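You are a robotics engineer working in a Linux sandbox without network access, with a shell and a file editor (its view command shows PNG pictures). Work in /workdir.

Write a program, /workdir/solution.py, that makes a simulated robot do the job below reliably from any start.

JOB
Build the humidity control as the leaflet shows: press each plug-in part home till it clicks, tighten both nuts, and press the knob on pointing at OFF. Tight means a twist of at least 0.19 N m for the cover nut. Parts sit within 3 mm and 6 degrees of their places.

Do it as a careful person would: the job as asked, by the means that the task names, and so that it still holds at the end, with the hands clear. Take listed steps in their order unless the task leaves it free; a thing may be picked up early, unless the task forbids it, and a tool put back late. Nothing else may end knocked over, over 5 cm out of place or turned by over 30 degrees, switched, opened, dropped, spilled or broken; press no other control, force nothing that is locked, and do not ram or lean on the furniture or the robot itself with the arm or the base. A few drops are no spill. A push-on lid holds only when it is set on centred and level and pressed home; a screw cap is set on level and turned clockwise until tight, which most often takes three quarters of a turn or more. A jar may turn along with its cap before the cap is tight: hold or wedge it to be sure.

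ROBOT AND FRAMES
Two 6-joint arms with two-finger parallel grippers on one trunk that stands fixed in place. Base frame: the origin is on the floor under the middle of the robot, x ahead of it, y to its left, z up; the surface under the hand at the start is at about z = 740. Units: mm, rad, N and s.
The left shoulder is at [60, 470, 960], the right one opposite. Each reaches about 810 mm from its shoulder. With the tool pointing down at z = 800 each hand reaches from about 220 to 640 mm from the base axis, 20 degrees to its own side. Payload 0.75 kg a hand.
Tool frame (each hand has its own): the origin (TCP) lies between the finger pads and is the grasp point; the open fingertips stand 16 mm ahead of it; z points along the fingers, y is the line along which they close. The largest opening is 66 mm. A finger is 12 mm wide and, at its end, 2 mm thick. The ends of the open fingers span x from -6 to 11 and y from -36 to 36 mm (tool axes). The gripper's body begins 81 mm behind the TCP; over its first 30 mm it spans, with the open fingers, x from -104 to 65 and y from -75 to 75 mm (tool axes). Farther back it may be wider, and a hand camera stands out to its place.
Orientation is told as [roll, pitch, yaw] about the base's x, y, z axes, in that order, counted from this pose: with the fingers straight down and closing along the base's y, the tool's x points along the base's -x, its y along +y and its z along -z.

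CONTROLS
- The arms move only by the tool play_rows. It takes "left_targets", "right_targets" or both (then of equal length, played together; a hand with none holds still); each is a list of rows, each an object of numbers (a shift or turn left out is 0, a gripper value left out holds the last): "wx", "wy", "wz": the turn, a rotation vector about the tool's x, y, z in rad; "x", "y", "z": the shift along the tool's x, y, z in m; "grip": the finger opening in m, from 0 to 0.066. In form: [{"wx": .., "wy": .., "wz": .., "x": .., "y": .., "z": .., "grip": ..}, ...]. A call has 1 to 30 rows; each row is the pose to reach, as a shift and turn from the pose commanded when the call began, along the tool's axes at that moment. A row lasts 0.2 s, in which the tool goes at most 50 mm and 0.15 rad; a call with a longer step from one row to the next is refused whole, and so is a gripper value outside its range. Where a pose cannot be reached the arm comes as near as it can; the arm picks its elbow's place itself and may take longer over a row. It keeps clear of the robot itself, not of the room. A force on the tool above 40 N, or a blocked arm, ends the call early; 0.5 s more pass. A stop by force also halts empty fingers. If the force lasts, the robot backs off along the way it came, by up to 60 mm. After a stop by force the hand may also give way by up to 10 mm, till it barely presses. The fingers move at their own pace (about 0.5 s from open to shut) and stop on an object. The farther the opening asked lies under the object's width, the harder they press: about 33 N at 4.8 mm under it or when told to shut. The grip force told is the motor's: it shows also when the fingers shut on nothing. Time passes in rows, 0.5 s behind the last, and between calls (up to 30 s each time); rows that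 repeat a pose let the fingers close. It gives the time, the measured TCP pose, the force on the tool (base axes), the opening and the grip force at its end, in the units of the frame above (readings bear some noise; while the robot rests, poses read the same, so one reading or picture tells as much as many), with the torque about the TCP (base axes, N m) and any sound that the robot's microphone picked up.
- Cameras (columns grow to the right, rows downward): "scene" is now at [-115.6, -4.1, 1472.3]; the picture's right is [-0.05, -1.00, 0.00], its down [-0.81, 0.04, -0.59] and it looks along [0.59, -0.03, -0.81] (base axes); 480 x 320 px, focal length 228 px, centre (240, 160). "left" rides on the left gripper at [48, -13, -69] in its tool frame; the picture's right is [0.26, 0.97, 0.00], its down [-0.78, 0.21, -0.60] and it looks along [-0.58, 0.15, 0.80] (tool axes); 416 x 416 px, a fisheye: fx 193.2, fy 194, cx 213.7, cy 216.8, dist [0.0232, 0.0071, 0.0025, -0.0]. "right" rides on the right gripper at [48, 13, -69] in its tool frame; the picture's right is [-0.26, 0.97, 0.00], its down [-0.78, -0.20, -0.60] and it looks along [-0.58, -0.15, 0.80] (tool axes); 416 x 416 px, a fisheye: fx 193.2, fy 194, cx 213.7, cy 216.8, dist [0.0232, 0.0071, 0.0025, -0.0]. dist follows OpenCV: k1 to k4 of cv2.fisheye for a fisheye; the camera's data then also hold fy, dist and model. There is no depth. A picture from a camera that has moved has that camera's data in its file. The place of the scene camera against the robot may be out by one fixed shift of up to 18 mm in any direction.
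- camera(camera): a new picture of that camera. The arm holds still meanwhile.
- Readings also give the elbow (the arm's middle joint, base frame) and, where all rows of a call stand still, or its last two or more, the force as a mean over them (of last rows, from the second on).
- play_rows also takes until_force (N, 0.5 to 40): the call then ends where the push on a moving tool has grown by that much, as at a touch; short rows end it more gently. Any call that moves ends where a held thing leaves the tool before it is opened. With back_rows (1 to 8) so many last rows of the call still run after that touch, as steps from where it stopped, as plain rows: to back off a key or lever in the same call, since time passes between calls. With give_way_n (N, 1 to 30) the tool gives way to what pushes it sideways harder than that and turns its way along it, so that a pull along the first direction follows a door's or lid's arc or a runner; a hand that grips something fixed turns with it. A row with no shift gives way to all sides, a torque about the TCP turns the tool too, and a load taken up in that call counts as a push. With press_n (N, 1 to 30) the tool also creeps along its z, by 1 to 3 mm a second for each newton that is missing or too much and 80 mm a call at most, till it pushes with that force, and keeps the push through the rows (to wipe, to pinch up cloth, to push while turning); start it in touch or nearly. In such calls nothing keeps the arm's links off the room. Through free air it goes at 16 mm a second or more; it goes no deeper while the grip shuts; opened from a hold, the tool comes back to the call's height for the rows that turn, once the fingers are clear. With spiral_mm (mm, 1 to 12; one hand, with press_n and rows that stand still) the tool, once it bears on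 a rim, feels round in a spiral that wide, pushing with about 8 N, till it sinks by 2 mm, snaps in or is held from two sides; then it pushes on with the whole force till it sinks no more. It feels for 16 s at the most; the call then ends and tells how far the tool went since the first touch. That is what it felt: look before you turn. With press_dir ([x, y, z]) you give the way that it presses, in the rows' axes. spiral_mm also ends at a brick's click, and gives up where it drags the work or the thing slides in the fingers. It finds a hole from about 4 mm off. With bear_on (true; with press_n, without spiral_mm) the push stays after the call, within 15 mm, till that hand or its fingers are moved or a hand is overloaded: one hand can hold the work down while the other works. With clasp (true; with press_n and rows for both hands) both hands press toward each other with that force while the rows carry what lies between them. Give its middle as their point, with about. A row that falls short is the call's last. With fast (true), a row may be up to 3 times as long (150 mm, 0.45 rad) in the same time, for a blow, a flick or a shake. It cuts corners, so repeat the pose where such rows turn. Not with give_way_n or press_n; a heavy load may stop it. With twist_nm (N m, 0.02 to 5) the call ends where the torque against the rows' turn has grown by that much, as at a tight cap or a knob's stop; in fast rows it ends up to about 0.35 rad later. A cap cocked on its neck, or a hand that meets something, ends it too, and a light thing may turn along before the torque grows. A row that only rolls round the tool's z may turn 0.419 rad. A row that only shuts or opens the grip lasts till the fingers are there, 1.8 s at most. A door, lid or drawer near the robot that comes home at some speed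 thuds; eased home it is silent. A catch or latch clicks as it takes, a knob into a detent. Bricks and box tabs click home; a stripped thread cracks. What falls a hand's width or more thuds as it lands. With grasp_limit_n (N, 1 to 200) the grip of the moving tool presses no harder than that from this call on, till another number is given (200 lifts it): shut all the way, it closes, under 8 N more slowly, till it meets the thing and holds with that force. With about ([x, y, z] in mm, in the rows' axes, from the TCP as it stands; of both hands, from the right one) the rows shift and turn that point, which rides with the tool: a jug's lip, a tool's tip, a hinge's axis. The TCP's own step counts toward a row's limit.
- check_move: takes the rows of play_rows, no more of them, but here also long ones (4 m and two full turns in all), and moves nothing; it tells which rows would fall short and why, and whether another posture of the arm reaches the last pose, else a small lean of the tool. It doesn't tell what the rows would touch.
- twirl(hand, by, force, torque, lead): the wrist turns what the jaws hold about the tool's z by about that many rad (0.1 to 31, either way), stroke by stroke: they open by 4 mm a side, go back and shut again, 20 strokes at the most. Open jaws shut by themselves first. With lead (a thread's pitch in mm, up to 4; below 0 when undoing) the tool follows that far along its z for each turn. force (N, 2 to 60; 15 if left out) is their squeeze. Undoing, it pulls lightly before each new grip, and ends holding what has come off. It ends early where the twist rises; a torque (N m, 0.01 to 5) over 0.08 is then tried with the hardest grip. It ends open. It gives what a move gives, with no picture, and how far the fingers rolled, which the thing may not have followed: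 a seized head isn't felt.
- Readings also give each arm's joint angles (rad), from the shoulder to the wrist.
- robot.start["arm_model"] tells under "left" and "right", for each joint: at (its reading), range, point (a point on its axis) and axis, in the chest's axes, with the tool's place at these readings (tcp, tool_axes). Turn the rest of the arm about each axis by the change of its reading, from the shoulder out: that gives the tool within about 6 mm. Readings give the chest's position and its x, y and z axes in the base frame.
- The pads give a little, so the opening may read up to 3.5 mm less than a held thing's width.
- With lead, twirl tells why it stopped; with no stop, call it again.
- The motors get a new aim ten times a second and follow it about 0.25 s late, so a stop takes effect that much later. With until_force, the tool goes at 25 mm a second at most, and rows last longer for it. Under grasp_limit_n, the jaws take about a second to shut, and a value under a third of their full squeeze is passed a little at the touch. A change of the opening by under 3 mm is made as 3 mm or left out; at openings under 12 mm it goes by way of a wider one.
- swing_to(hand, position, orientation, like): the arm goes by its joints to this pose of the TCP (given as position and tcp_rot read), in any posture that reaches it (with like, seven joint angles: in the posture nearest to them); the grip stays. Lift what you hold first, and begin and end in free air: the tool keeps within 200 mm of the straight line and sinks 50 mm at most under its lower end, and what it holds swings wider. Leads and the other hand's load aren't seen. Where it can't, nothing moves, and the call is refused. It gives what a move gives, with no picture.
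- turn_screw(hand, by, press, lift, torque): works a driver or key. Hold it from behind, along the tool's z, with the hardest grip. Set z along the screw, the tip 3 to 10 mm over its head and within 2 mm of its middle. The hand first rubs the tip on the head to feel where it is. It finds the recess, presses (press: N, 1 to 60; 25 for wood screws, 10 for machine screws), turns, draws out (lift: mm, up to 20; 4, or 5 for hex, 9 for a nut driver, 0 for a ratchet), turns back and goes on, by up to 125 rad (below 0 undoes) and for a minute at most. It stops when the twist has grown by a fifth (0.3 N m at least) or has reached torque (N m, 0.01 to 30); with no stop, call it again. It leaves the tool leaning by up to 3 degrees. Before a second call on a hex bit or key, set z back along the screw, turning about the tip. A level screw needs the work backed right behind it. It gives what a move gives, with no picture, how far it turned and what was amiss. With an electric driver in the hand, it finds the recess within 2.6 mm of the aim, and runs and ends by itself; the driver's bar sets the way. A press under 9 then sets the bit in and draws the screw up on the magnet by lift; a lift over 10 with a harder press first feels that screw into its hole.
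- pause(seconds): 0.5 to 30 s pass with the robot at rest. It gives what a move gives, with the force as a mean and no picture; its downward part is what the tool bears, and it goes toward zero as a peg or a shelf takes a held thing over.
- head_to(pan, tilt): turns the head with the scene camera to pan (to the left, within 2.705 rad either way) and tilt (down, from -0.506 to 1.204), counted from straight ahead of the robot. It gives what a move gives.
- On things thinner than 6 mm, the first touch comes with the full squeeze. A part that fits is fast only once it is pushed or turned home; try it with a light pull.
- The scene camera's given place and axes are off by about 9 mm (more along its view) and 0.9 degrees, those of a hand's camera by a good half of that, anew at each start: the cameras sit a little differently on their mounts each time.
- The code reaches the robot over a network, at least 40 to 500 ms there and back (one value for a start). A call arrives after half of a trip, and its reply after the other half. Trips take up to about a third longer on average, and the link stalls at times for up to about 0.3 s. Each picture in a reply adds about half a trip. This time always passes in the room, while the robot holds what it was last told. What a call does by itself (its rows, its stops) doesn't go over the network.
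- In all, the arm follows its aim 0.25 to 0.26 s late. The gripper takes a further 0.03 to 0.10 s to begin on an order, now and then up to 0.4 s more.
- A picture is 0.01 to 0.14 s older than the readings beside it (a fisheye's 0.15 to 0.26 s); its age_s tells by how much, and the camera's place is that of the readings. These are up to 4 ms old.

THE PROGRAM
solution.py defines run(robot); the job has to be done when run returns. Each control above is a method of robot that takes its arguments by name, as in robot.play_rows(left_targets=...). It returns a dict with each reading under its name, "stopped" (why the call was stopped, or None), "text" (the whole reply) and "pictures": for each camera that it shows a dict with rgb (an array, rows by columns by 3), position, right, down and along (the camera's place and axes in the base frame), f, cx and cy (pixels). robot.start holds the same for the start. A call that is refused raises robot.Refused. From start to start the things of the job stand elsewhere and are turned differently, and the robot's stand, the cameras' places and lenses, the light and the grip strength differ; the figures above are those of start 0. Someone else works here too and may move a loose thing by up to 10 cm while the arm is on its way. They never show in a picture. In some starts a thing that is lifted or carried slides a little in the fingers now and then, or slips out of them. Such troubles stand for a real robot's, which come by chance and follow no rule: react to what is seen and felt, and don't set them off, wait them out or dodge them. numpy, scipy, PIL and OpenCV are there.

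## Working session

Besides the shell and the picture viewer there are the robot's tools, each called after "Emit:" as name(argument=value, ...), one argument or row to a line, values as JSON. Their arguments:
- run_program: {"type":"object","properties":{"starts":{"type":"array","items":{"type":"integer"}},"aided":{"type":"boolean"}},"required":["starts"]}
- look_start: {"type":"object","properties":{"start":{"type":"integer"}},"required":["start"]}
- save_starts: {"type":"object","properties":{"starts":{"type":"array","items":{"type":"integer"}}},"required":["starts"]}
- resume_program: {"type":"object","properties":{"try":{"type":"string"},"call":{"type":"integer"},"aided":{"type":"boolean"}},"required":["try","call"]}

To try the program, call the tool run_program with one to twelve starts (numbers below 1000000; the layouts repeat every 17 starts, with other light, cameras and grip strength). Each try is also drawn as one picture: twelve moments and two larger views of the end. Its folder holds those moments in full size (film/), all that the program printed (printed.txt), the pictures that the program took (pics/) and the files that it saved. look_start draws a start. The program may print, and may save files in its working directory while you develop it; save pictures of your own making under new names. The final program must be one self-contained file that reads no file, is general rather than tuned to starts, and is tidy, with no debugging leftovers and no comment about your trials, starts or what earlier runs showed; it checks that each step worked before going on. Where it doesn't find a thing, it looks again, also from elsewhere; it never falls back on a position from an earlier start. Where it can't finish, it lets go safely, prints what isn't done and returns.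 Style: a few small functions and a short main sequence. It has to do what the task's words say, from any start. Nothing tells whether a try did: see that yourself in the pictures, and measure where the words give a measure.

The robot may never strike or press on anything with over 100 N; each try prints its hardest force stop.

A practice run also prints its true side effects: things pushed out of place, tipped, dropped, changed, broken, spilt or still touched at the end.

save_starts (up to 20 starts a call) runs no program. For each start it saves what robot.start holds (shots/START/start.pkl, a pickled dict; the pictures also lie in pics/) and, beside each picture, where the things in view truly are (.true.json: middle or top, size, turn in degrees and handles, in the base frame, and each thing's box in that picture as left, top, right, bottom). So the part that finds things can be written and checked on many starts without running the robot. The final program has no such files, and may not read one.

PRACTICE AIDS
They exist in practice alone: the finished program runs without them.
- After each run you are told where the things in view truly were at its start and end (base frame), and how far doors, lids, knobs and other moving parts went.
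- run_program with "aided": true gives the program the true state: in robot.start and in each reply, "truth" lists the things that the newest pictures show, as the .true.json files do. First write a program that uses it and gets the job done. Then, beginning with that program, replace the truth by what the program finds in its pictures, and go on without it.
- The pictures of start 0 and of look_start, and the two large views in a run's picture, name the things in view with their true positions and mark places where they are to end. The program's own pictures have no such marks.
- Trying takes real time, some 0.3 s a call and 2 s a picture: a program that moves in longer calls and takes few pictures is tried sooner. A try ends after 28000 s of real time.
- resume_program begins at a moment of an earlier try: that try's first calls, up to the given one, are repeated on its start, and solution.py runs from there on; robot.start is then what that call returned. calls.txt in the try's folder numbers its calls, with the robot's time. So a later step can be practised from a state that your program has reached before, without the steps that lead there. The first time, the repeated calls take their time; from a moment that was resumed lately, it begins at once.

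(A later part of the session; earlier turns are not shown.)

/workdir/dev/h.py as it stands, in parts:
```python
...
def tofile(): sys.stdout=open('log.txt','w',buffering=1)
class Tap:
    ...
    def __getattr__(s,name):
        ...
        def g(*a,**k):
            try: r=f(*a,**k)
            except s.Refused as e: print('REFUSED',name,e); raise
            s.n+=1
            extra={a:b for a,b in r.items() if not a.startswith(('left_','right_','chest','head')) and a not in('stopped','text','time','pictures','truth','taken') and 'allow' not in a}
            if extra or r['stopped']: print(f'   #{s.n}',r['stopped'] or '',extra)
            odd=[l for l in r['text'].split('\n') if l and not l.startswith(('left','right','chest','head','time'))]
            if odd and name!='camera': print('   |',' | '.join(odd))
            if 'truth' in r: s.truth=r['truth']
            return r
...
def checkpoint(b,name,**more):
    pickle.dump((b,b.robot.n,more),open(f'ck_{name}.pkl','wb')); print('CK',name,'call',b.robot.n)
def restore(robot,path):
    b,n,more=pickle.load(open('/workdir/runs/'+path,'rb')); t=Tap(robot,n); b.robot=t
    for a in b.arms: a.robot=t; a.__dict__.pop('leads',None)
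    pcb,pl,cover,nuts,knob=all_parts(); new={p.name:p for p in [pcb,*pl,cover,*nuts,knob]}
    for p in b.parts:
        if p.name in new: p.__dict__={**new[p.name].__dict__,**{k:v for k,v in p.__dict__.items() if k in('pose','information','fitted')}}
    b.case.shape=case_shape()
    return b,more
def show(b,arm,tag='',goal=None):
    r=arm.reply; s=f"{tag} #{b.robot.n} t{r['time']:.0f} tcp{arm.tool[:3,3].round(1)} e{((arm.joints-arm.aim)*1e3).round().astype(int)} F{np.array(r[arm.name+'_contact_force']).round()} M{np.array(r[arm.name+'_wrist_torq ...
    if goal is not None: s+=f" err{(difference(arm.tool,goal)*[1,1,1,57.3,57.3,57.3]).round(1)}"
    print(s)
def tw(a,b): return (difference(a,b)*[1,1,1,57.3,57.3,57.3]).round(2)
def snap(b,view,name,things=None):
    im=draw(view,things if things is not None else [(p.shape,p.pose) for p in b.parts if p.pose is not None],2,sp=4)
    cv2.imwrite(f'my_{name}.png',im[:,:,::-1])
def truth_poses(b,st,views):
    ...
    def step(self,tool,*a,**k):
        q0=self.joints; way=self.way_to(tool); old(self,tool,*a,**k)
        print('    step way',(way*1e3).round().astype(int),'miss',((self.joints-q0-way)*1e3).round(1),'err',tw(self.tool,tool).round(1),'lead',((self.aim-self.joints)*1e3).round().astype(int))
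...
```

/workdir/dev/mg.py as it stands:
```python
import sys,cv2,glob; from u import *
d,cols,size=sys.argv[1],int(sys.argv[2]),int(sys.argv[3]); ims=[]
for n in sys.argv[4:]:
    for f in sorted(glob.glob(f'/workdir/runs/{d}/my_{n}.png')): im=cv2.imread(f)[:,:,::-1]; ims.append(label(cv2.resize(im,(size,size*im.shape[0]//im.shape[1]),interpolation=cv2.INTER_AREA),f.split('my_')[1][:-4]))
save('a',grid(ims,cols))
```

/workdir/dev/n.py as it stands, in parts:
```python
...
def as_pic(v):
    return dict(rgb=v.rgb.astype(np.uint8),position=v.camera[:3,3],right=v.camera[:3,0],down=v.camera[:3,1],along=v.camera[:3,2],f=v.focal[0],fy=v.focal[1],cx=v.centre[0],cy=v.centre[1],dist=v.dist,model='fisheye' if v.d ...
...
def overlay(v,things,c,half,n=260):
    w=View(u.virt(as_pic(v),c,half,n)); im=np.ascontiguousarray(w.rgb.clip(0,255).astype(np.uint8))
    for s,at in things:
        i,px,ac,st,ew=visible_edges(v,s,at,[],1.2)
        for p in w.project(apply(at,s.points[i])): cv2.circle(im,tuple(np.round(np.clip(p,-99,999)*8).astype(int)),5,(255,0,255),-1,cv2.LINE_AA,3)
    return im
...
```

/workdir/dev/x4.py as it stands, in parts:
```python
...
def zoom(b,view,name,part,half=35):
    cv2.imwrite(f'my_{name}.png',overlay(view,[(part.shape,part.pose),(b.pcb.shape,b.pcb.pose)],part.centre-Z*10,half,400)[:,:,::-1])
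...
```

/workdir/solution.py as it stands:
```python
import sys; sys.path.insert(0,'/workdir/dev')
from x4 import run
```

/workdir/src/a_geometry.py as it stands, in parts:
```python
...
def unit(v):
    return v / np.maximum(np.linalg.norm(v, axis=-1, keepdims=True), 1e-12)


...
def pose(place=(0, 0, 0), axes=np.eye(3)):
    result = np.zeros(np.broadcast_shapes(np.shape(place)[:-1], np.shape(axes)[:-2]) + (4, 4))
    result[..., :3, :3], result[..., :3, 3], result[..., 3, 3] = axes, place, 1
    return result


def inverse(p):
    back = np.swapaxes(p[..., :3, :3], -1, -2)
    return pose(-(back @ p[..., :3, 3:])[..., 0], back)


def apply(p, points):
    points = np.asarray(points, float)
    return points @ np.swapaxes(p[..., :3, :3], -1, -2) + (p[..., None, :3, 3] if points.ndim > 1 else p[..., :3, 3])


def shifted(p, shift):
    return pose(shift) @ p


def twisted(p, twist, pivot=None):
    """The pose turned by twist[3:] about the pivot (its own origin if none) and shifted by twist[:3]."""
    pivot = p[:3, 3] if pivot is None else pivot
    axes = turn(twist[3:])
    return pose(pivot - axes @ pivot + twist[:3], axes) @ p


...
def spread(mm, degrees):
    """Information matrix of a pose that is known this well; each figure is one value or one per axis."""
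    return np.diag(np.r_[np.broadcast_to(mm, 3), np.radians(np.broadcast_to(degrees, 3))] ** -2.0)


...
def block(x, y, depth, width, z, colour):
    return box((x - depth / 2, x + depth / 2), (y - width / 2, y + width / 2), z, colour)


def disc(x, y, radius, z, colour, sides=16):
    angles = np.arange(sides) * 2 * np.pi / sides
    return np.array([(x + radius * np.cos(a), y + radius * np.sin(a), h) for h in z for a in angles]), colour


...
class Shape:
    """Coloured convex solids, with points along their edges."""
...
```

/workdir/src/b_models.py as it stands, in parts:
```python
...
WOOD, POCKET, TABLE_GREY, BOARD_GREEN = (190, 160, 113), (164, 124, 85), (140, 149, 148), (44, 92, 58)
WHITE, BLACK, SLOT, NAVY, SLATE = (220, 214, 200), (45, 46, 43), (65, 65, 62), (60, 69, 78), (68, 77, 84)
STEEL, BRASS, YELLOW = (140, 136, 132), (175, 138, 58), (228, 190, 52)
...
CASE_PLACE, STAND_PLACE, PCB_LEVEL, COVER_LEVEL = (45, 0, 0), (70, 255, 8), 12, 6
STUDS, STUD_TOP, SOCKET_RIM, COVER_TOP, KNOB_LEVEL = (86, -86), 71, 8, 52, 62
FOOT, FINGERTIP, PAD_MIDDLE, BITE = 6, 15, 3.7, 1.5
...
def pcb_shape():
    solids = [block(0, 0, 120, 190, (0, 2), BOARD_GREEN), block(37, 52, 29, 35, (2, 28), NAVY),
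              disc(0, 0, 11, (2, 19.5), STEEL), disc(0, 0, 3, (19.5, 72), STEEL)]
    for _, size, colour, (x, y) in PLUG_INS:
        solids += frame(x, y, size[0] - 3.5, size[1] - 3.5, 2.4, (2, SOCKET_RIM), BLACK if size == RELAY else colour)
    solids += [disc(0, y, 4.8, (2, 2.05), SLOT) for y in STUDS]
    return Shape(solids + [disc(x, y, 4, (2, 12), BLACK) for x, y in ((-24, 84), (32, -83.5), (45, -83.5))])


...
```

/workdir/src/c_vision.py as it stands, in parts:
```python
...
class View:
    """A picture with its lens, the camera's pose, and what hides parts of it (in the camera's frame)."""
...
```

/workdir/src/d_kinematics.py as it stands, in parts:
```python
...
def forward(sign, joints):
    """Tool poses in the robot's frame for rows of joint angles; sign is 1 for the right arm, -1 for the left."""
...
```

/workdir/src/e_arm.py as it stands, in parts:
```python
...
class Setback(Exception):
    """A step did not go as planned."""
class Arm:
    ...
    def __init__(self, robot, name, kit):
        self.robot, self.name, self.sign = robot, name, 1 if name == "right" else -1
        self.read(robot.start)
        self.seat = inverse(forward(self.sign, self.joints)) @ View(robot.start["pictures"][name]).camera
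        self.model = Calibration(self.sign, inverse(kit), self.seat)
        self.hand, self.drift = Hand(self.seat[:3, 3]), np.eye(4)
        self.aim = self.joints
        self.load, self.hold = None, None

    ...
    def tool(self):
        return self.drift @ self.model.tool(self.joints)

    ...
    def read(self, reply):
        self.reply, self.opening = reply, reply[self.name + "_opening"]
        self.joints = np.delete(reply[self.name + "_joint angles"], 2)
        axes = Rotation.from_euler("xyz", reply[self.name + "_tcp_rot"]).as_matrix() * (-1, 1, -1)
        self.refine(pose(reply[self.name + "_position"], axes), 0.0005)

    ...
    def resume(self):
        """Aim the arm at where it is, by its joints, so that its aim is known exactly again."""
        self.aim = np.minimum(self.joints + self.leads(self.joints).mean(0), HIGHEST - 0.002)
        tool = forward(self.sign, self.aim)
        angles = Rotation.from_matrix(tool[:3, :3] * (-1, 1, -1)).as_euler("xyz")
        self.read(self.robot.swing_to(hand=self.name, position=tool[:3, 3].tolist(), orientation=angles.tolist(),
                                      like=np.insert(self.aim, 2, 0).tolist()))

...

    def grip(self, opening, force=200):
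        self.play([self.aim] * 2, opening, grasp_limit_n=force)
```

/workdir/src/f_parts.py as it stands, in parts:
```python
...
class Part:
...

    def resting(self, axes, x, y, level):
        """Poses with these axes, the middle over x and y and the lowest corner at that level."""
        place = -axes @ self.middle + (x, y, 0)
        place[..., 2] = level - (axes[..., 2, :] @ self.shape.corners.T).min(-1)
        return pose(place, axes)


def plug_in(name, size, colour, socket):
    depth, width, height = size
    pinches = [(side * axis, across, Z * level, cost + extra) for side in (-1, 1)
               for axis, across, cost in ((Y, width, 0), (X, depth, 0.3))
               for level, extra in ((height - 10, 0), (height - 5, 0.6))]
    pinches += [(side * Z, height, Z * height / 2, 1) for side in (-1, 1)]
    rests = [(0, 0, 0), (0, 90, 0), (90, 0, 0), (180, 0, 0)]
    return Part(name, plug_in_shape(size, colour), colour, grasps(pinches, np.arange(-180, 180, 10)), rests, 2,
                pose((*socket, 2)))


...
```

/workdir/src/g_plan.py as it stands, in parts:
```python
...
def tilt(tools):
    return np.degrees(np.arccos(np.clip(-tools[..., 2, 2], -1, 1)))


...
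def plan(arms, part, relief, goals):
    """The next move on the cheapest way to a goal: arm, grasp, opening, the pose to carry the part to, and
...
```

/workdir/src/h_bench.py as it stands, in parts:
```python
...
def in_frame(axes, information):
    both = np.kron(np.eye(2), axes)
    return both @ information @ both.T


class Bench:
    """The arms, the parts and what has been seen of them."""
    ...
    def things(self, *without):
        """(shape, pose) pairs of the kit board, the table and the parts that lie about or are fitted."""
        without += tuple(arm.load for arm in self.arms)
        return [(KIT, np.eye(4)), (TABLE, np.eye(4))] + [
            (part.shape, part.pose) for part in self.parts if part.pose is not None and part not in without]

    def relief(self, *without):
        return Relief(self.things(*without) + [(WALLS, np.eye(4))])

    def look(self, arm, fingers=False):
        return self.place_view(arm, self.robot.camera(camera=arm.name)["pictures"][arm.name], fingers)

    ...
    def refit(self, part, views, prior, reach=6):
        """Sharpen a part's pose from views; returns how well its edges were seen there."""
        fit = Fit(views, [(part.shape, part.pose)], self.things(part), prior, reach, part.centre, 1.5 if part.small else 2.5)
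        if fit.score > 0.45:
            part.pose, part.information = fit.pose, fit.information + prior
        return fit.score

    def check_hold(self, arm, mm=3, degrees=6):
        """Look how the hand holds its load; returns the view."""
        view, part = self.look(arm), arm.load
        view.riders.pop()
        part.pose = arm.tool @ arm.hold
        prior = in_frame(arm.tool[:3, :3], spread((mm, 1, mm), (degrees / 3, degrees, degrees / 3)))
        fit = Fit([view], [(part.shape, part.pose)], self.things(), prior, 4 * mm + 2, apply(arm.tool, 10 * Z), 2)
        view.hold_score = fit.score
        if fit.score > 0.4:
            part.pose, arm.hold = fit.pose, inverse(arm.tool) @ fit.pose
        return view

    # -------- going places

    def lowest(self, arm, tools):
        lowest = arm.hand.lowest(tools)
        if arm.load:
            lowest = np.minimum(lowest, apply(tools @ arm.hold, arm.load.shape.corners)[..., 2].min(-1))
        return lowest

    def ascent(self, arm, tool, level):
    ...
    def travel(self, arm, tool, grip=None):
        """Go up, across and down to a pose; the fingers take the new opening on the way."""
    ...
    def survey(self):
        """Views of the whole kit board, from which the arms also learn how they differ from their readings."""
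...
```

```bash
cd /workdir; cat runs/014_start8/log.txt; cd dev; python mg.py 014_start8 4 400 z20 z8 above down
```

```text
    step way [  0  61  10  51 -36 -66] miss [ -0.5   0.8   4.    9.9  -5.8 -13.2] err [-0.   0.2 -0.9 -0.1 -0.2 -0.1] lead [ 0 -1 -8 -8  0 10]
refit 0.73926950714598 [-1.38  0.11 -0.43 -0.22  2.47  1.26] drift [-0.07 -0.05 -0.1   0.13  0.07  0.07]
    step way [-11  34 -12  39  16 -10] miss [-1.2  0.5  7.9 -0.6 -4.3 -5.4] err [-1.1  2.4 -2.4  0.4 -0.1 -0.1] lead [ -2  -3 -19   3   4   2]
    step way [  1  24  -9  25 -11 -24] miss [ 0.5  0.9 -5.6 -7.8 -0.7  7. ] err [ 1.5 -0.8  0.7  0.2 -0.3  0.1] lead [  2  -4 -13  10  -5 -10]
    step way [ -1  19   3  28  -9 -31] miss [ 0.5  0.7 -2.6 -1.9 -0.4 -2.9] err [ 0.6 -0.6  0.3  0.1 -0.2 -0.2] lead [ 1 -4 -1 12 -6 -7]
    step way [-1  0  1  1  2  2] miss [ 1.1  0.4 -0.  10.2 -4.7 -4.7] err [ 0.5 -1.2  0.3 -0.1 -0.   0.2] lead [ 0 -5 -1  2  5  7]
    step way [-2 -1  2 -4  3 -1] miss [ 0.8  1.3  1.2 -0.6 -1.6  3.5] err [-0.5  0.2 -1.   0.1  0.2  0.1] lead [-4 -6 -3 -2  6  3]
    step way [ 0 -2  0  0  0 -2] miss [  0.9   1.4   0.8 -13.4   3.5  10.8] err [-1.4  1.3 -1.6  0.5  0.3 -0.2] lead [ -5 -26  -3  11   3 -14]
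    step way [ 0 -2 -2  6 -3 -3] miss [-0.6  1.4  1.1  5.7 -6.  -8.6] err [ 0.9  0.1 -0.7  0.1 -0.3  0.1] lead [ -4 -28 -12   5   0  -5]
at #120 t189 tcp[-94.8 155.1  23.1] e[ 4 28 12 -5  0  5] F[-1.  0. -2.] M[ 0.02  0.08 -0.08] op18.0 err[ 0.9  0.1 -0.7  0.1 -0.3  0.1]
gripped #121 t190 tcp[-93.6 153.2  25.4] e[ 3 28  4 -6  8  5] F[-1.  1.  0.] M[ 0.04 -0.09  0.07] op7.8 err[ 2.1 -1.7  1.5 -0.2 -0.3 -0.2]
    step way [  0 -29   1 -30  18  36] miss [-0.9  5.3 -0.2 -3.7 -2.8  1. ] err [ 0.3  1.1 -2.8  0.2  0.   0. ] lead [ -2 -33  -4   1   3   1]
    step way [  0 -46  -2 -51  34  61] miss [-3.   3.8 -3.2  1.   8.7 -6.1] err [-0.1  0.6 -1.  -0.   0.3 -0.4] lead [  1 -37  -8  -4  -6   8]
lifted #123 t194 tcp[-93.5 155.   53.6] e[-1 37  8  4  6 -8] F[-0.  0. -4.] M[-0.06 -0.1   0.11] op7.8
hold 0.7547862983637523 [ 0.38 -2.59  0.86  0.07  0.44  3.86] drift [-0.07 -0.17  0.03  0.18  0.02  0.09]
    step way [  0  41  23  10 -42 -14] miss [-0.5 -1.4  5.2  4.  -8.9 -8.4] err [ 0.6 -0.4 -0.2 -0.3 -0.3 -0.1] lead [ 0 -7 -4 -1  1  5]
hold 0.6882574759948124 True [-1.26  0.24  1.76  0.16 -1.33  0.09] drift [-0.2   0.9   0.34  0.08 -0.16 -0.03]
    step way [ -7  11  10  30 -16 -21] miss [ -0.7  -1.6  14.3   1.1 -14.7  -7.4] err [ 0.3  1.  -3.2  0.2 -0.1  0. ] lead [ -2  -8 -16   1   9   4]
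    step way [ 0 -4 -1  4  3  1] miss [-0.8  4.1  1.7 -2.7  4.  -0.1] err [-0.9  1.7 -3.6  0.4  0.3 -0.1] lead [ -1 -37 -18   5   5   4]
    step way [ 1 -4 -2  3 -3  0] miss [-1.2 -0.4  2.   2.5 -6.5 -1.1] err [ 1.2  0.   0.  -0.3 -0.2  0.2] lead [  0 -37 -20   2   1   6]
z20 #131 t203 tcp[44.5 68.7 62. ] e[ 0 37 20 -2 -1 -6] F[ 6. -5. -3.] M[ 0.04  0.02 -0.02] op7.8 err[ 1.2  0.   0.1 -0.3 -0.2  0.2]
hold 0.7278540062985103 True [-0.7   0.19  1.27  0.32 -0.67 -0.08] drift [-0.12  0.61  0.07  0.07 -0.14  0.01]
    step way [ -5  10   3  16  -4 -22] miss [ 0.3 -0.4  7.3 -7.2 -7.9  2.3] err [ 0.4  1.3 -2.5  0.5 -0.2  0.2] lead [ -3  -9 -11   9   2  -5]
    step way [ 0 -2 -1  8  2 -4] miss [ 0.3  2.7  3.7  3.9 -5.8 -5.9] err [-0.4 -0.2 -2.5 -0.  -0.1  0. ] lead [ -4 -36 -15   5   8   1]
    step way [-1 -3 -1  0  4  2] miss [ 0.6  3.2  1.5  2.2 -1.5 -1. ] err [-0.8 -0.1 -2.4 -0.1  0.1  0. ] lead [ -4 -39 -17   3   9   3]
z12 #135 t206 tcp[42.9 69.  52.9] e[ 4 39 17 -3 -9 -3] F[ 4. -4. -4.] M[-0.09 -0.14  0.05] op7.8 err[-0.8 -0.1 -2.4 -0.1  0.1  0. ]
hold 0.6963432686210627 True [-0.87  0.22  0.86  0.12 -0.9  -0.04] drift [-0.14  0.62  0.06  0.08 -0.15 -0.  ]
    step way [ -5   2   1  14  -5 -15] miss [-3.1 -4.1  6.   5.  -8.3 -9.4] err [ 1.9  0.7  1.3 -0.  -0.3  0.1] lead [ -2  -5 -10  -1   2   6]
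    step way [2 2 1 2 3 1] miss [ 1.8 -2.1  6.4 -0.7 -7.1 -1. ] err [-0.5 -0.4 -0.7  0.  -0.1  0. ] lead [  0  -3 -16   3   9   7]
    step way [-1 -1  0  1  1  0] miss [ 1.6  2.4 -0.6 -0.6  0.6  5.4] err [-1.  -0.4 -1.5  0.1  0.1  0.2] lead [ -5  -5 -16   3   9   2]
z8 #139 t210 tcp[43.  68.8 50.9] e[ 5  5 16 -3 -9 -2] F[-6.  5.  2.] M[-0.05 -0.14  0.07] op7.8 err[-1.  -0.5 -1.5  0.1  0.1  0.2]
at [-1.63 -0.85  6.08  0.53  0.07  0.48]
CK above call 140
    step way [ -4   1  -1   6  -1 -13] miss [ 1.9  2.2 -3.9 -5.5  3.2  8.4] err [-0.6 -0.4 -0.6  0.5  0.   0.4] lead [ -8 -10  -7   9   3 -11]
z6 #141 t211 tcp[43.6 69.1 50. ] e[ 8 10  7 -9 -3 11] F[-9.  6.  1.] M[-0.03 -0.13  0.08] op7.8 err[-0.6 -0.4 -0.6  0.5  0.   0.4]
   part [-0.57 -0.09  5.35  0.52  0.03  0.36]
    step way [ -2   3   0   6  -2 -10] miss [-6.2  0.  -2.6  6.8  0.4 -8.9] err [ 2.8  1.6  1.5 -0.1 -0.2  0.2] lead [-1 -9 -5  3 -6 -2]
z4 #142 t212 tcp[47.1 71.  50. ] e[ 1  9  5 -3  6  2] F[-3.  2.  1.] M[ 0.1   0.08 -0.09] op7.8 err[ 2.8  1.6  1.5 -0.1 -0.2  0.2]
   part [ 2.95  1.54  5.53 -0.09 -0.16  0.19]
    step way [ 5  5  2  1 -2 -1] miss [ -2.9  -4.4  10.7   3.6 -13.8  -6.1] err [ 2.1  1.2 -0.  -0.2 -0.3  0.3] lead [  5  -5 -15  -1   7   4]
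z2 #143 t213 tcp[46.3 70.6 46.5] e[-5  5 15  1 -7 -4] F[ 4. -2.  2.] M[ 0.12  0.12 -0.04] op7.8 err[ 2.1  1.2 -0.  -0.2 -0.3  0.3]
   part [ 2.29  1.06  2.01 -0.2  -0.32  0.29]
    step way [3 3 0 1 1 0] miss [ 1.6 -2.6  1.9  1.5  0.6 -3.8] err [-1.  -0.8  1.2 -0.2 -0.2 -0.2] lead [  3  -2 -17  -2   7   7]
z0 #144 t214 tcp[43.2 68.6 45.7] e[-3  2 17  2 -7 -7] F[-3.  3.  2.] M[ 0.07 -0.06  0.03] op7.8 err[-1.  -0.8  1.2 -0.2 -0.2 -0.2]
   part [-0.96 -0.94  1.2  -0.18 -0.19 -0.19]
    step way [-2  6 -1 -1 -4  2] miss [-0.2  0.3 -6.1  3.4  1.8  0.2] err [ 0.7 -1.1  2.2 -0.4 -0.2  0.1] lead [ -3  -2 -10  -6  -8   7]
z-2 #145 t215 tcp[44.9 68.3 44.7] e[ 3  2 10  6  8 -7] F[-10.   7.   6.] M[-0.05  0.07  0.  ] op7.8 err[ 0.7 -1.1  2.2 -0.4 -0.2  0.1]
   part [ 0.83 -1.35  0.27 -0.4  -0.2   0.11]
    step way [ 0  6  1 -3  0  0] miss [ 0.2 -5.4 -0.9  3.4 -1.6  2.4] err [ 0.9 -1.3  4.1 -0.4 -0.2  0.2] lead [ -3   3 -10  -9  -6   5]
z-4 #146 t216 tcp[45.1 68.2 44.7] e[ 3 -3 10  9  6 -5] F[-8.  6. 10.] M[ 0.18  0.22 -0.07] op7.8 err[ 0.9 -1.3  4.1 -0.4 -0.2  0.2]
   part [ 1.   -1.51  0.21 -0.42 -0.19  0.23]
    step way [ 0  9  1 -3 -1 -4] miss [ 0.  -5.3 -7.7  2.6  5.7  5.5] err [ 1.  -1.7  6.1 -0.4 -0.1  0.2] lead [ -3   8  -2 -12 -12  -9]
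z-6 #147 t217 tcp[45.2 67.7 44.6] e[ 3 -8  2 12 12  9] F[-9.  9. 13.] M[ 0.03  0.18 -0.06] op7.8 err[ 1.  -1.7  6.1 -0.4 -0.1  0.2]
   part [ 1.08 -1.94  0.18 -0.44 -0.1   0.17]
at [ 0.82 -2.23 -0.4  -0.03  0.08  0.33]
CK down call 148
```

View /workdir/v/a.png

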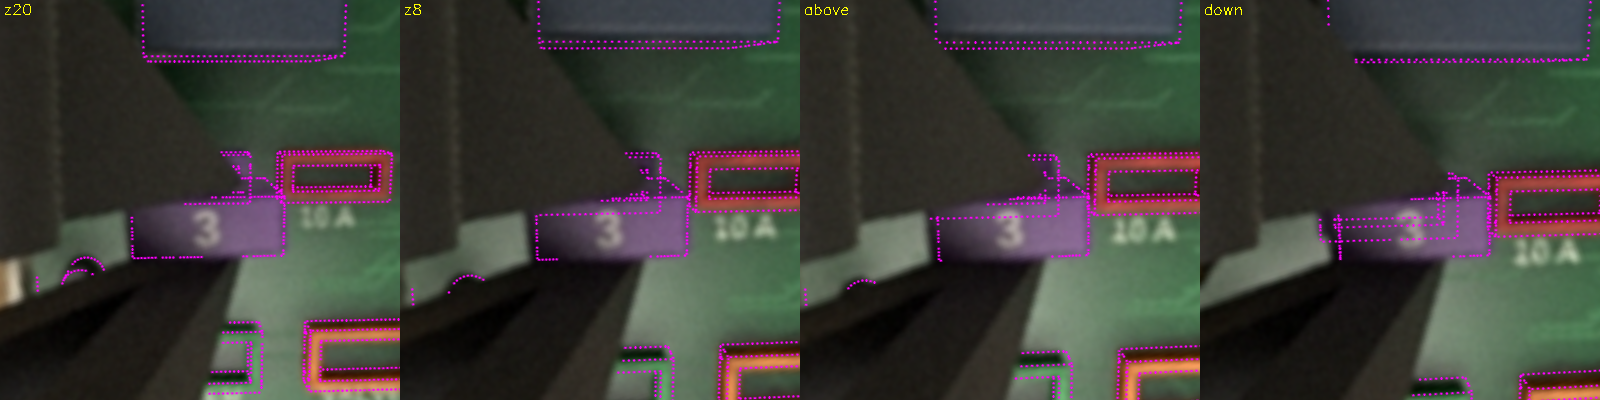

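```bash
cd /workdir; cat > dev/x5.py <<'E'
from h import *
from x4 import zoom
def call(b,arm,n,**k):
    rows=[dict(x=0,y=0,z=0)]*n
    arm.read(arm.robot.play_rows(**{arm.name+'_targets':rows},press_dir=(arm.tool[:3,:3].T@-Z).tolist(),**k)); show(b,arm,str(k))
def run(robot):
    tofile(); b,m=restore(robot,'014_start8/ck_above.pkl'); arm=b.arms[0]; p=arm.load; to=m['to']; b.robot.verbose=True
    show(b,arm,'start')
    call(b,arm,2,press_n=20,spiral_mm=5); print(arm.reply['text'])
    zoom(b,b.look(arm),'s1',p)
    arm.read(arm.robot.pause(seconds=1)); show(b,arm,'pause')
    call(b,arm,10,press_n=30); print(arm.reply['text'])
    zoom(b,b.look(arm),'s2',p)
    arm.resume(); show(b,arm,'resumed'); arm.grip(20); arm.load=None; arm.step(shifted(arm.tool,30*Z)); p.pose=to
    zoom(b,b.look(arm),'s3',p)
    checkpoint(b,'done')
E
sed -i 's/from x[0-9]* import/from x5 import/' solution.py
```

```text
(no output)
```

Emit:
resume_program(
  try="014_start8",
  call=140,
)

```text
start 8: the program ran to its end; ended at 235 s after 9 calls; force stops 1, the hardest at 40 N; side effects: none; picture: runs/015_start8/film.png
truly, at the start (base frame, mm): circuit board middle [540.0, 195.0, 796.0], turned -90.0 degrees; control cover middle [526.0, -391.0, 783.0], turned 94.0 degrees; plug-in relay middle [413.0, 163.0, 763.0], turned -70.0 degrees; plug-in relay middle [331.0, 53.0, 763.0], turned 56.0 degrees; purple fuse middle [375.0, 85.0, 764.0], turned -90.0 degrees; red fuse middle [642.0, 200.0, 750.0], turned 24.0 degrees; humidity sensor middle [411.0, 41.0, 759.0], turned 115.0 degrees; green terminal plug middle [321.0, -239.0, 758.0], turned -80.0 degrees; orange terminal plug middle [399.0, -156.0, 758.0], turned -101.0 degrees; blue terminal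 plug middle [313.0, -330.0, 758.0], turned 33.0 degrees; grey terminal plug middle [375.0, -200.0, 765.0], turned -90.0 degrees; cover nut middle [415.0, -385.0, 758.0], turned -90.0 degrees; cover nut middle [304.0, -451.0, 752.0], turned 116.0 degrees; control knob middle [398.0, -55.0, 762.0], turned -54.0 degrees; control kit board middle [470.0, -60.0, 750.0], turned -90.0 degrees; control case middle [515.0, -60.0, 787.0], turned -90.0 degrees
truly, at the end (base frame, mm): circuit board middle [516.0, -61.0, 800.0], turned -90.0 degrees; control cover middle [526.0, -391.0, 783.0], turned 94.0 degrees; plug-in relay middle [413.0, 162.0, 763.0], turned -71.0 degrees; plug-in relay middle [331.0, 53.0, 763.0], turned 56.0 degrees; purple fuse middle [515.0, -1.0, 780.0], turned -90.0 degrees; humidity sensor middle [412.0, 41.0, 759.0], turned 115.0 degrees; green terminal plug middle [321.0, -240.0, 758.0], turned -80.0 degrees; orange terminal plug middle [399.0, -156.0, 758.0], turned -101.0 degrees; blue terminal plug middle [313.0, -330.0, 758.0], turned 33.0 degrees; grey terminal plug middle [375.0, -200.0, 765.0], turned -90.0 degrees; cover nut middle [304.0, -451.0, 752.0], turned 116.0 degrees; control knob middle [398.0, -55.0, 762.0], turned -54.0 degrees; control case middle [516.0, -61.0, 787.0], turned -90.0 degrees; control kit board middle [470.0, -60.0, 750.0], turned -90.0 degrees; humidity control leaflet middle [805.0, -86.0, 873.0], turned -88.0 degrees
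```

```bash
cd /workdir; cat runs/015_start8/log.txt | cut -c1-400
```

```text
start #140 t210 tcp[42.6 68.3 50.7] e[ 6  8 11 -4 -6  0] F[-6.  5.  2.] M[-0.05 -0.14  0.07] op7.8
   #141 stopped in row 2 (left hand): it sank and bears again, or is held from two sides; the commanded pose is now the measured one {'the left tool went since the first touch': [-0.2, 2.6, -5.1], 'heard': 'snap', 'stopped in row 2 (left hand)': 'it sank and bears again, or is held from two sides; the commanded pose is now the measured one'}
   | the left tool went since the first touch: [-0.2, 2.6, -5.1] | heard: snap | stopped in row 2 (left hand): it sank and bears again, or is held from two sides; the commanded pose is now the measured one
{'press_n': 20, 'spiral_mm': 5} #141 t225 tcp[44.1 71.5 39.6] e[ -16   28   27   76  -20 -140] F[-0.  1.  2.] M[ 0.12 -0.12  0.05] op7.8
time: 224.6
left_position: [512.4, 9.5, 790.0]
left_tcp_rot: [0.045, 0.588, 1.602]
left_contact_force: [-0.4, 0.7, 2.4]
left_mean force: [-0.42, 1.02, 9.78]
left_wrist_torque: [0.12, -0.12, 0.05]
left_opening: 7.8
left_gripper_force: 33.2
left_joint angles: [0.651, 1.072, 0.0, 0.824, 0.59, 0.972, 1.969]
left_elbow: [291.9, 293.0, 1051.0]
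right_position: [251.3, -469.3, 1011.8]
right_tcp_rot: [0.002, -0.021, 0.0]
right_contact_force: [-0.3, -0.3, 0.5]
right_mean force: [-0.47, -0.17, -0.15]
right_wrist_torque: [-0.02, -0.02, 0.0]
right_opening: 66.0
right_gripper_force: 0.1
right_joint angles: [0.002, -0.567, 0.0, 2.25, 0.002, 1.438, 0.002]
right_elbow: [-51.1, -469.8, 1244.9]
left joints allow a turn about the tool's z of: [4.887, -1.047]
the left tool went since the first touch: [-0.2, 2.6, -5.1]
chest position: [-0.1, -0.0, 959.9]
chest axes: [[1.0, 0.0, 0.0001], [0.0, 1.0, 0.0], [-0.0001, 0.0, 1.0]]
head pan, tilt: [-0.386, 0.962]
heard: snap
stopped in row 2 (left hand): it sank and bears again, or is held from two sides; the commanded pose is now the measured one
pause #143 t227 tcp[44.5 70.5 39.5] e[ -16   28   27   76  -19 -140] F[ 1. -0.  1.] M[ 0.02 -0.04  0.02] op7.8
   #144 stopped in row 7 (left hand): the force on the tool passed its limit at 40 N (the readings are from after the stop); the commanded pose is now the measured one {'stops so far': '1, the hardest at 40 N', 'stopped in row 7 (left hand)': 'the force on the tool passed its limit at 40 N (the readings are from after the stop); the commanded pose is now the measured one'}
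   | stops so far: 1, the hardest at 40 N | stopped in row 7 (left hand): the force on the tool passed its limit at 40 N (the readings are from after the stop); the commanded pose is now the measured one
{'press_n': 30} #144 t229 tcp[45.8 68.1 37.9] e[ -20   40   18  107  -23 -165] F[-0.  1.  3.] M[-0.18 -0.09  0.05] op8.0
time: 228.8
left_position: [513.6, 7.0, 788.3]
left_tcp_rot: [0.052, 0.612, 1.604]
left_contact_force: [-0.3, 1.3, 3.2]
left_mean force: [-10.97, 11.12, 12.56]
left_wrist_torque: [-0.18, -0.09, 0.05]
left_opening: 8.0
left_gripper_force: 33.2
left_joint angles: [0.648, 1.084, 0.0, 0.815, 0.621, 0.969, 1.944]
left_elbow: [294.0, 292.9, 1048.1]
right_position: [251.3, -469.3, 1011.8]
right_tcp_rot: [0.002, -0.021, 0.0]
right_contact_force: [-0.6, -0.1, -0.3]
right_mean force: [-0.23, -0.07, 0.09]
right_wrist_torque: [0.03, -0.01, 0.01]
right_opening: 66.0
right_gripper_force: 0.2
right_joint angles: [0.002, -0.567, 0.0, 2.25, 0.002, 1.438, 0.002]
right_elbow: [-51.1, -469.8, 1244.9]
left joints allow a turn about the tool's z of: [4.887, -1.047]
chest position: [-0.1, -0.0, 959.9]
chest axes: [[1.0, -0.0001, 0.0002], [0.0001, 1.0, -0.0001], [-0.0002, 0.0001, 1.0]]
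head pan, tilt: [-0.386, 0.962]
stops so far: 1, the hardest at 40 N
stopped in row 7 (left hand): the force on the tool passed its limit at 40 N (the readings are from after the stop); the commanded pose is now the measured one
   #146  {'stops so far': '1, the hardest at 40 N'}
   | stops so far: 1, the hardest at 40 N
resumed #146 t230 tcp[45.1 69.3 38. ] e[-1 19 11  0  2 -2] F[-6.  5.  2.] M[-0.2  -0.13  0.11] op8.0
   #147  {'stops so far': '1, the hardest at 40 N'}
   | stops so far: 1, the hardest at 40 N
   #148  {'stops so far': '1, the hardest at 40 N'}
   | stops so far: 1, the hardest at 40 N
CK done call 149
```

```bash
cd /workdir/dev; cat > t35.py <<'E'
from h import *
def views_of(run):
    out=[]
    for p in pickle.load(open(f'/workdir/runs/{run}/survey.pkl','rb')): v=View(p); v.riders=p['riders']; out.append(v)
    return out
if __name__=='__main__':
  S=pcb_shape().solids
  for st in (5,8,10,15):
    V=views_of(f'008_start{st}'); P=pose(STAND_PLACE); oth=[(KIT,np.eye(4)),(TABLE,np.eye(4))]
    f=Fit(V,[(pcb_shape(),P)],oth,spread((2,2,3),(.1,.1,1)),6,P[:3,3]); print(st,'all',f.score.round(2),tw(f.pose,P))
    for name,idx in dict(board=[0],trafo=[1],pot=[2],shaft=[3],sock=range(4,40),caps=range(42,45)).items():
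        sub=Shape([S[i] for i in idx]); rest=Shape([s for i,s in enumerate(S) if i not in idx])
        g=Fit(V,[(sub,f.pose.copy())],oth+[(rest,f.pose)],spread((2,2,3),(.01,.01,.01)),5,P[:3,3],1.5); print('   ',name,g.score.round(2),tw(g.pose,P)[:3],end='')
    print()
E
python t35.py; python mg.py 015_start8 3 400 s1 s2 s3
```

```text
5 all 0.65 [ 0.03  0.03  0.41 -0.    0.01  0.07]
    board 0.75 [ 0.04  0.16 -0.82]    trafo 0.77 [-0.14 -0.07  0.99]    pot 0.62 [ 0.18  0.02 -0.1 ]    shaft 0.65 [ 0.1   0.16 -2.49]    sock 0.66 [-0.02 -0.05  0.96]    caps 0.71 [0.3  0.19 0.17]
8 all 0.7 [ 0.02  0.04  0.4  -0.01  0.01  0.03]
    board 0.74 [-0.04  0.09 -0.81]    trafo 0.81 [-0.01  0.02  0.81]    pot 0.62 [ 0.39  0.02 -0.03]    shaft 0.71 [ 0.09  0.31 -2.45]    sock 0.71 [-0.   -0.05  0.84]    caps 0.76 [0.14 0.05 0.4 ]
10 all 0.67 [-0.02  0.03  0.49  0.01  0.01  0.07]
    board 0.74 [ 0.05  0.13 -0.82]    trafo 0.79 [-0.23 -0.07  1.25]    pot 0.59 [0.21 0.03 0.07]    shaft 0.65 [ 0.1   0.22 -2.26]    sock 0.68 [-0.06 -0.04  0.97]    caps 0.72 [0.15 0.24 0.41]
15 all 0.72 [-0.02  0.1   0.53 -0.01  0.    0.06]
    board 0.74 [-0.02  0.23 -0.69]    trafo 0.82 [-0.18  0.1   1.17]    pot 0.59 [0.4  0.15 0.18]    shaft 0.71 [-0.06  0.18 -2.4 ]    sock 0.75 [-0.06  0.05  0.94]    caps 0.76 [0.18 0.14 0.26]
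```

View /workdir/v/a.png

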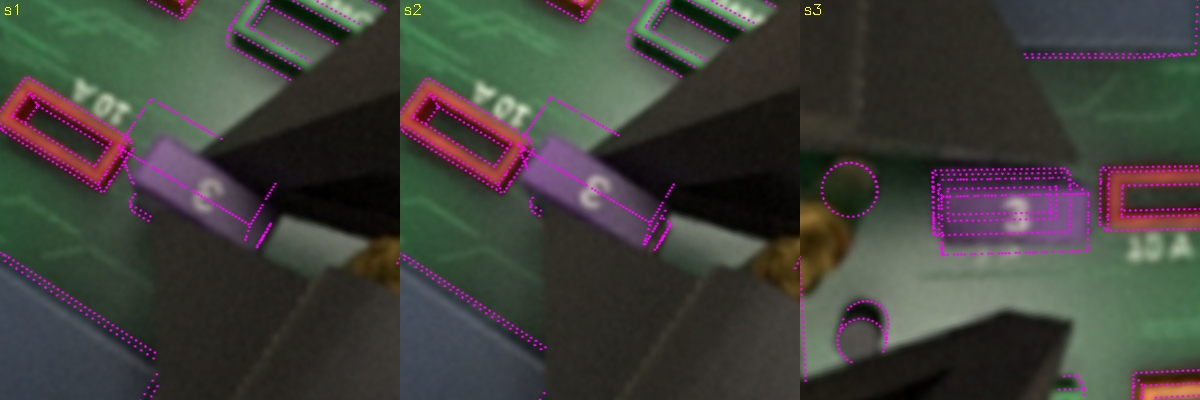

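```bash
cd /workdir; python - <<'E'
s=open('src/b_models.py').read()
s=s.replace("STUDS, STUD_TOP, SOCKET_RIM, COVER_TOP, KNOB_LEVEL = (86, -86), 71, 8, 52, 62","STUDS, STUD_TOP, SOCKET_FLOOR, COVER_TOP, KNOB_LEVEL = (86, -86), 71, 3.6, 52, 62")
s=s.replace("""[block(0, 0, 120, 190, (0, 2), BOARD_GREEN), block(37, 52, 29, 35, (2, 28), NAVY),
              disc(0, 0, 11, (2, 19.5), STEEL), disc(0, 0, 3, (19.5, 72), STEEL)]""","""[block(0, 0, 120, 190, (0, 1.5), BOARD_GREEN), block(37, 52, 29, 35, (1.5, 29), NAVY),
              disc(0, 0, 11, (1.5, 19.5), STEEL), disc(0, 0, 3, (19.5, 70), STEEL)]""")
s=s.replace("2.4, (2, SOCKET_RIM), BLACK","2.4, (1.5, 9.2), BLACK").replace("4.8, (2, 2.05), SLOT","4.8, (1.5, 1.55), SLOT").replace("4, (2, 12), BLACK","4, (1.5, 12.3), BLACK")
open('src/b_models.py','w').write(s)
s=open('src/f_parts.py').read()
s=s.replace("pose((*socket, 2)))","pose((*socket, SOCKET_FLOOR)))")
s=s.replace('''    def resting(self''','''    def squeezed(self, hold):
        """The pose in the tool's frame that the part takes when the fingers shut on it."""
        closing, pinch = hold[1, :3], np.array([PAD_MIDDLE, 0, FINGERTIP - BITE])
        flat = len(self.twins) == 2 or abs(closing[2]) > 0.7
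        across = unit(closing * (np.abs(closing) == np.abs(closing).max() if flat else (1, 1, 0)))
        hold = twisted(hold, np.r_[0, 0, 0, np.cross(hold[:3, :3] @ across, Y)], pinch)
        return shifted(hold, -Y * apply(hold, self.middle)[1]), self.widths

    def resting(self''').replace("[1]), self.widths","[1])")
open('src/f_parts.py','w').write(s)
s=open('src/e_arm.py').read()
s=s.replace('''    def grip(self''','''    def press(self, force, rows=3, **options):
        """Push straight down with that force; returns what was heard."""
        down = -forward(self.sign, self.aim)[2, :3]
        self.read(self.robot.play_rows(**{self.name + "_targets": [{"z": 0}] * rows}, press_n=force,
                                       press_dir=down.tolist(), **options))
        heard = self.reply.get("heard", "")
        self.resume()
        return heard

    def grip(self''')
s=s.replace("self.load, self.hold = None, None","self.load = self.hold = self.first_hold = self.width = None")
open('src/e_arm.py','w').write(s)
s=open('src/h_bench.py').read()
a=s.index("    def check_hold"); b=s.index("    # -------- going places")
s=s[:a]+'''    def check_hold(self, arm):
        """Look how the hand holds its load, which may have slid; returns the view."""
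        part = arm.load
        if arm.opening < arm.width - 2.5:
            raise Setback(f"the {part.name} slipped out")
        view = self.look(arm)
        view.riders.pop()
        fits = [Fit([view], [(part.shape, arm.tool @ arm.first_hold)], self.things(),
                    in_frame(arm.tool[:3, :3], spread((mm, 0.5, mm), (1, degrees, 1))), reach, apply(arm.tool, 10 * Z), 2)
                for mm, degrees, reach in ((0.6, 1.5, 6), (3, 6, 24))]
        slid = fits[1].score > fits[0].score + 0.1
        view.hold_score = [round(f.score, 2) for f in fits]
        if fits[slid].score > 0.4:
            arm.hold = inverse(arm.tool) @ fits[slid].pose
            arm.first_hold = arm.hold if slid else arm.first_hold
        part.pose = arm.tool @ arm.hold
        return view

'''+s[b:]
s=s.replace("slid = fits[1].score > fits[0].score + 0.1","slid = int(fits[1].score > fits[0].score + 0.1)")
open('src/h_bench.py','w').write(s)
E
cat > src/j_moves.py <<'E'


# ---------------------------------------------------------------- taking, putting down and pressing home

def lifted(tool, height):
    """The tool's pose moved up in the plane between its fingers."""
    return shifted(tool, height * unit(Z - tool[:3, 1] * tool[2, 1]))


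def take(bench, arm, part, grasp, opening):
    bench.travel(arm, lifted(part.pose @ grasp, 32), opening)
    bench.confirm(part, bench.look(arm))
    tool = part.pose @ grasp
    for height in (18, 9, 3):
        arm.step(lifted(tool, height))
    arm.settle(tool, 1.2)
    arm.grip(0)
    if not opening - 26 < arm.opening < opening - 5 or arm.opening < 3:
        raise Setback(f"the fingers missed the {part.name}")
    arm.load, arm.width = part, arm.opening
    arm.hold = arm.first_hold = part.squeezed(inverse(arm.tool) @ part.pose)
    for height in (12, 20):
        arm.step(shifted(arm.tool, height * Z))
    bench.check_hold(arm)


def bring(bench, arm, goal, heights):
    """Carry the load over the goal and down to the last of the heights, looking on the way."""
    bench.travel(arm, shifted(goal, heights[0] * Z) @ inverse(arm.hold))
    for height in heights[1:]:
        bench.check_hold(arm)
        arm.settle(shifted(goal, height * Z) @ inverse(arm.hold), 1.2, 3)
    arm.settle(shifted(goal, heights[-1] * Z) @ inverse(arm.hold), 1.0, 4)


def let_go(bench, arm, gap):
    part = arm.load
    part.pose = arm.tool @ arm.hold
    arm.grip(arm.opening + gap + 1)
    arm.load, tool = None, arm.tool
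    for height in (8, 20, 36):
        arm.step(lifted(tool, height), 6)


def put_down(bench, arm, place):
    part = arm.load
    bring(bench, arm, place, (25, 10, 4))
    arm.press(2)
    let_go(bench, arm, TAKE_GAP)
    part.pose = shifted(place, (part.centre - apply(place, part.middle)) * (1, 1, 0))
    part.information = spread((3, 3, 0.2), (0.3, 0.3, 5))
    bench.confirm(part, bench.look(arm))


def press_home(bench, arm, goal):
    part = arm.load
    bring(bench, arm, goal, (32, 18, 11))
    heard = arm.press(20, spiral_mm=5)
    if "snap" not in heard and (arm.tool @ arm.hold)[2, 3] < goal[2, 3] + FOOT - 1.5:
        heard = arm.press(30, 12)
    if "snap" not in heard:
        raise Setback(f"the {part.name} did not click")
    let_go(bench, arm, RELEASE_GAP)
    part.pose, part.fitted = goal, True
E
python - <<'E'
s=open('/workdir/src/h_bench.py').read()
s=s.replace('''    def check_hold''','''    def confirm(self, part, view):
        prior = np.linalg.inv(np.linalg.inv(part.information) + np.linalg.inv(spread((2, 2, 0.2), (0.3, 0.3, 3))))
        view.score = self.refit(part, [view], prior, 12)
        if view.score < 0.45:
            raise Setback(f"the {part.name} is not where it was")

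    def check_hold''')
open('/workdir/src/h_bench.py','w').write(s)
E
cat >> dev/h.py <<'E'

def zoom(b,view,name,part,half=35):
    th=[(part.shape,part.pose)]+[(p.shape,p.pose) for p in (b.pcb,) if p is not part]
    cv2.imwrite(f'my_{name}.png',overlay(view,th,part.centre,half if part.small else 130,400)[:,:,::-1])
def watch(b):
    "prints and snaps round the main actions"
    B=N.Bench; A=N.Arm
    ch,cf,pr,st,gr=B.check_hold,B.confirm,A.press,A.settle,A.grip
    def check_hold(s,arm):
        h0=arm.hold; v=ch(s,arm); print(f' #{s.robot.n} hold',v.hold_score,v.placed,tw(arm.hold,h0).round(1),'drift',tw(arm.tool,arm.model.tool(arm.joints)).round(1)); zoom(s,v,f'{s.robot.n:04}h',arm.load); return v
    def confirm(s,part,view,*a,**k):
        p0=part.pose
        try: return cf(s,part,view,*a,**k)
        finally:
            if part.pose is not None: print(f' #{s.robot.n} confirm',part.name,round(getattr(view,'score',0),2),view.placed,tw(part.pose,p0).round(1)); zoom(s,view,f'{s.robot.n:04}c',part)
    def press(s,*a,**k):
        t0=s.tool; r=pr(s,*a,**k); print(f' #{s.robot.n} press',a,k,repr(r),'went',tw(s.tool,t0).round(1),'load at',(s.tool@s.hold)[:3,3].round(1) if s.load else ''); return r
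    def settle(s,tool,*a,**k):
        n=s.robot.n; r=st(s,tool,*a,**k); print(f' #{s.robot.n} settled in',s.robot.n-n,tw(s.tool,tool).round(1)); return r
    def grip(s,*a,**k):
        t0=s.tool; r=gr(s,*a,**k); print(f' #{s.robot.n} grip',np.round(a,1),s.opening,'moved',tw(s.tool,t0).round(1)[:3]); return r
    B.check_hold,B.confirm,A.press,A.settle,A.grip=check_hold,confirm,press,settle,grip
E
python - <<'E'
s=open('/workdir/dev/h.py').read()
a=s.index("            extra={"); b=s.index("            if 'truth' in r")
s=s[:a]+"""            extra={a:b for a,b in r.items() if not a.startswith(('left_','right_','chest','head','stop','left joints','right joints')) and a not in('text','time','pictures','truth','taken')}
            if extra or r['stopped']: print(f'   #{s.n}',(r['stopped'] or '').replace('; the commanded pose is now the measured one','').replace('stopped in ',''),str(extra).replace('tool went since the first touch','went'),r.get('left_mean force') if 'left_targets' in k else r.get('right_mean force'))
"""+s[b:]
open('/workdir/dev/h.py','w').write(s)
E
cat > dev/x6.py <<'E'
from h import *
def install(b,p):
    goals=b.pcb.pose@p.seat@p.twins
    for k in range(8):
        arm,g,o,to,ok=plan(b.arms,p,b.relief(p),goals); print('PLAN',p.name,arm.name,'tilts',tilt(p.pose@g).round(),tilt(to@g).round(),'g',g[:3,3].round(),g[:3,1].round(1),'cam up',(to@g)[2,0].round(1),ok,to[:3,3].round())
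        if arm.load is None: take(b,arm,p,g,o)
        elif ok: press_home(b,arm,to); return
        else: put_down(b,arm,to)
def run(robot):
    tofile(); b,m=restore(robot,'015_start8/ck_done.pkl'); watch(b)
    b.plug_ins[1].fitted=True
    for p in b.parts: p.information=spread(1,2)
    for p in b.plug_ins[2:]:
        try: install(b,p)
        except Setback as e:
            print('SETBACK',e); checkpoint(b,'fail'); return
        checkpoint(b,p.name.split()[0])
E
sed -i 's/from x[0-9]* import/from x6 import/' solution.py
```

```text
(no output)
```

Emit:
resume_program(
  try="015_start8",
  call=149,
)

```text
start 8: the program ran to its end; ended at 243 s after 4 calls; force stops 1, the hardest at 40 N; side effects: none; picture: runs/016_start8/film.png
truly, at the start (base frame, mm): circuit board middle [540.0, 195.0, 796.0], turned -90.0 degrees; control cover middle [526.0, -391.0, 783.0], turned 94.0 degrees; plug-in relay middle [413.0, 163.0, 763.0], turned -70.0 degrees; plug-in relay middle [331.0, 53.0, 763.0], turned 56.0 degrees; purple fuse middle [375.0, 85.0, 764.0], turned -90.0 degrees; red fuse middle [642.0, 200.0, 750.0], turned 24.0 degrees; humidity sensor middle [411.0, 41.0, 759.0], turned 115.0 degrees; green terminal plug middle [321.0, -239.0, 758.0], turned -80.0 degrees; orange terminal plug middle [399.0, -156.0, 758.0], turned -101.0 degrees; blue terminal plug middle [313.0, -330.0, 758.0], turned 33.0 degrees; grey terminal plug middle [375.0, -200.0, 765.0], turned -90.0 degrees; cover nut middle [415.0, -385.0, 758.0], turned -90.0 degrees; cover nut middle [304.0, -451.0, 752.0], turned 116.0 degrees; control knob middle [398.0, -55.0, 762.0], turned -54.0 degrees; control kit board middle [470.0, -60.0, 750.0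], turned -90.0 degrees; control case middle [515.0, -60.0, 787.0], turned -90.0 degrees
truly, at the end (base frame, mm): circuit board middle [516.0, -61.0, 800.0], turned -90.0 degrees; control cover middle [526.0, -391.0, 783.0], turned 94.0 degrees; plug-in relay middle [413.0, 162.0, 763.0], turned -71.0 degrees; plug-in relay middle [331.0, 53.0, 763.0], turned 56.0 degrees; red fuse middle [643.0, 200.0, 750.0], turned 24.0 degrees; humidity sensor middle [448.0, 95.0, 759.0], turned 111.0 degrees; green terminal plug middle [321.0, -240.0, 758.0], turned -80.0 degrees; orange terminal plug middle [399.0, -156.0, 758.0], turned -101.0 degrees; blue terminal plug middle [313.0, -330.0, 758.0], turned 33.0 degrees; grey terminal plug middle [375.0, -200.0, 765.0], turned -90.0 degrees; cover nut middle [304.0, -451.0, 752.0], turned 116.0 degrees; control knob middle [398.0, -55.0, 762.0], turned -54.0 degrees; control kit board middle [470.0, -60.0, 750.0], turned -90.0 degrees; control case middle [516.0, -61.0, 787.0], turned -90.0 degrees; humidity control leaflet middle [805.0, -86.0, 873.0], turned -88.0 degrees
```

```bash
cd /workdir; cat runs/016_start8/log.txt | cut -c1-260
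```

```text
PLAN sensor left tilts 8.0 10.0 g [-14.   0.  23.] [0. 1. 0.] cam up -0.2 False [-31. 143.   7.]
 #153 confirm sensor 0.11 True [0. 0. 0. 0. 0. 0.]
SETBACK the sensor is not where it was
CK fail call 153
```

```bash
cd /workdir; cat > dev/x1.py <<'E'
from h import *
def run(robot):
    tofile(); st=int(os.getcwd().split('start')[-1]); t=time.process_time()
    b=Bench(Tap(robot)); views=b.survey(); print(len(views),'views',time.process_time()-t)
    for a in b.arms: print(a.name,a.model.values[:3].round(1),(a.model.values[3:12]*1e3).round(),a.model.values[12:15].round(1))
    pickle.dump([as_pic(v)|dict(riders=v.riders) for v in views],open('survey.pkl','wb'))
    print('pcb',b.refit(b.pcb,views,spread((2,2,.3),(.1,.1,1))),tw(b.pcb.pose,pose(STAND_PLACE)),'case',b.refit(b.case,views,spread((1,1,.1),(.05,.05,.5))),tw(b.case.pose,pose(CASE_PLACE)))
    checkpoint(b,'survey')
E
sed -i 's/from x[0-9]* import/from x1 import/' solution.py
```

```text
(no output)
```

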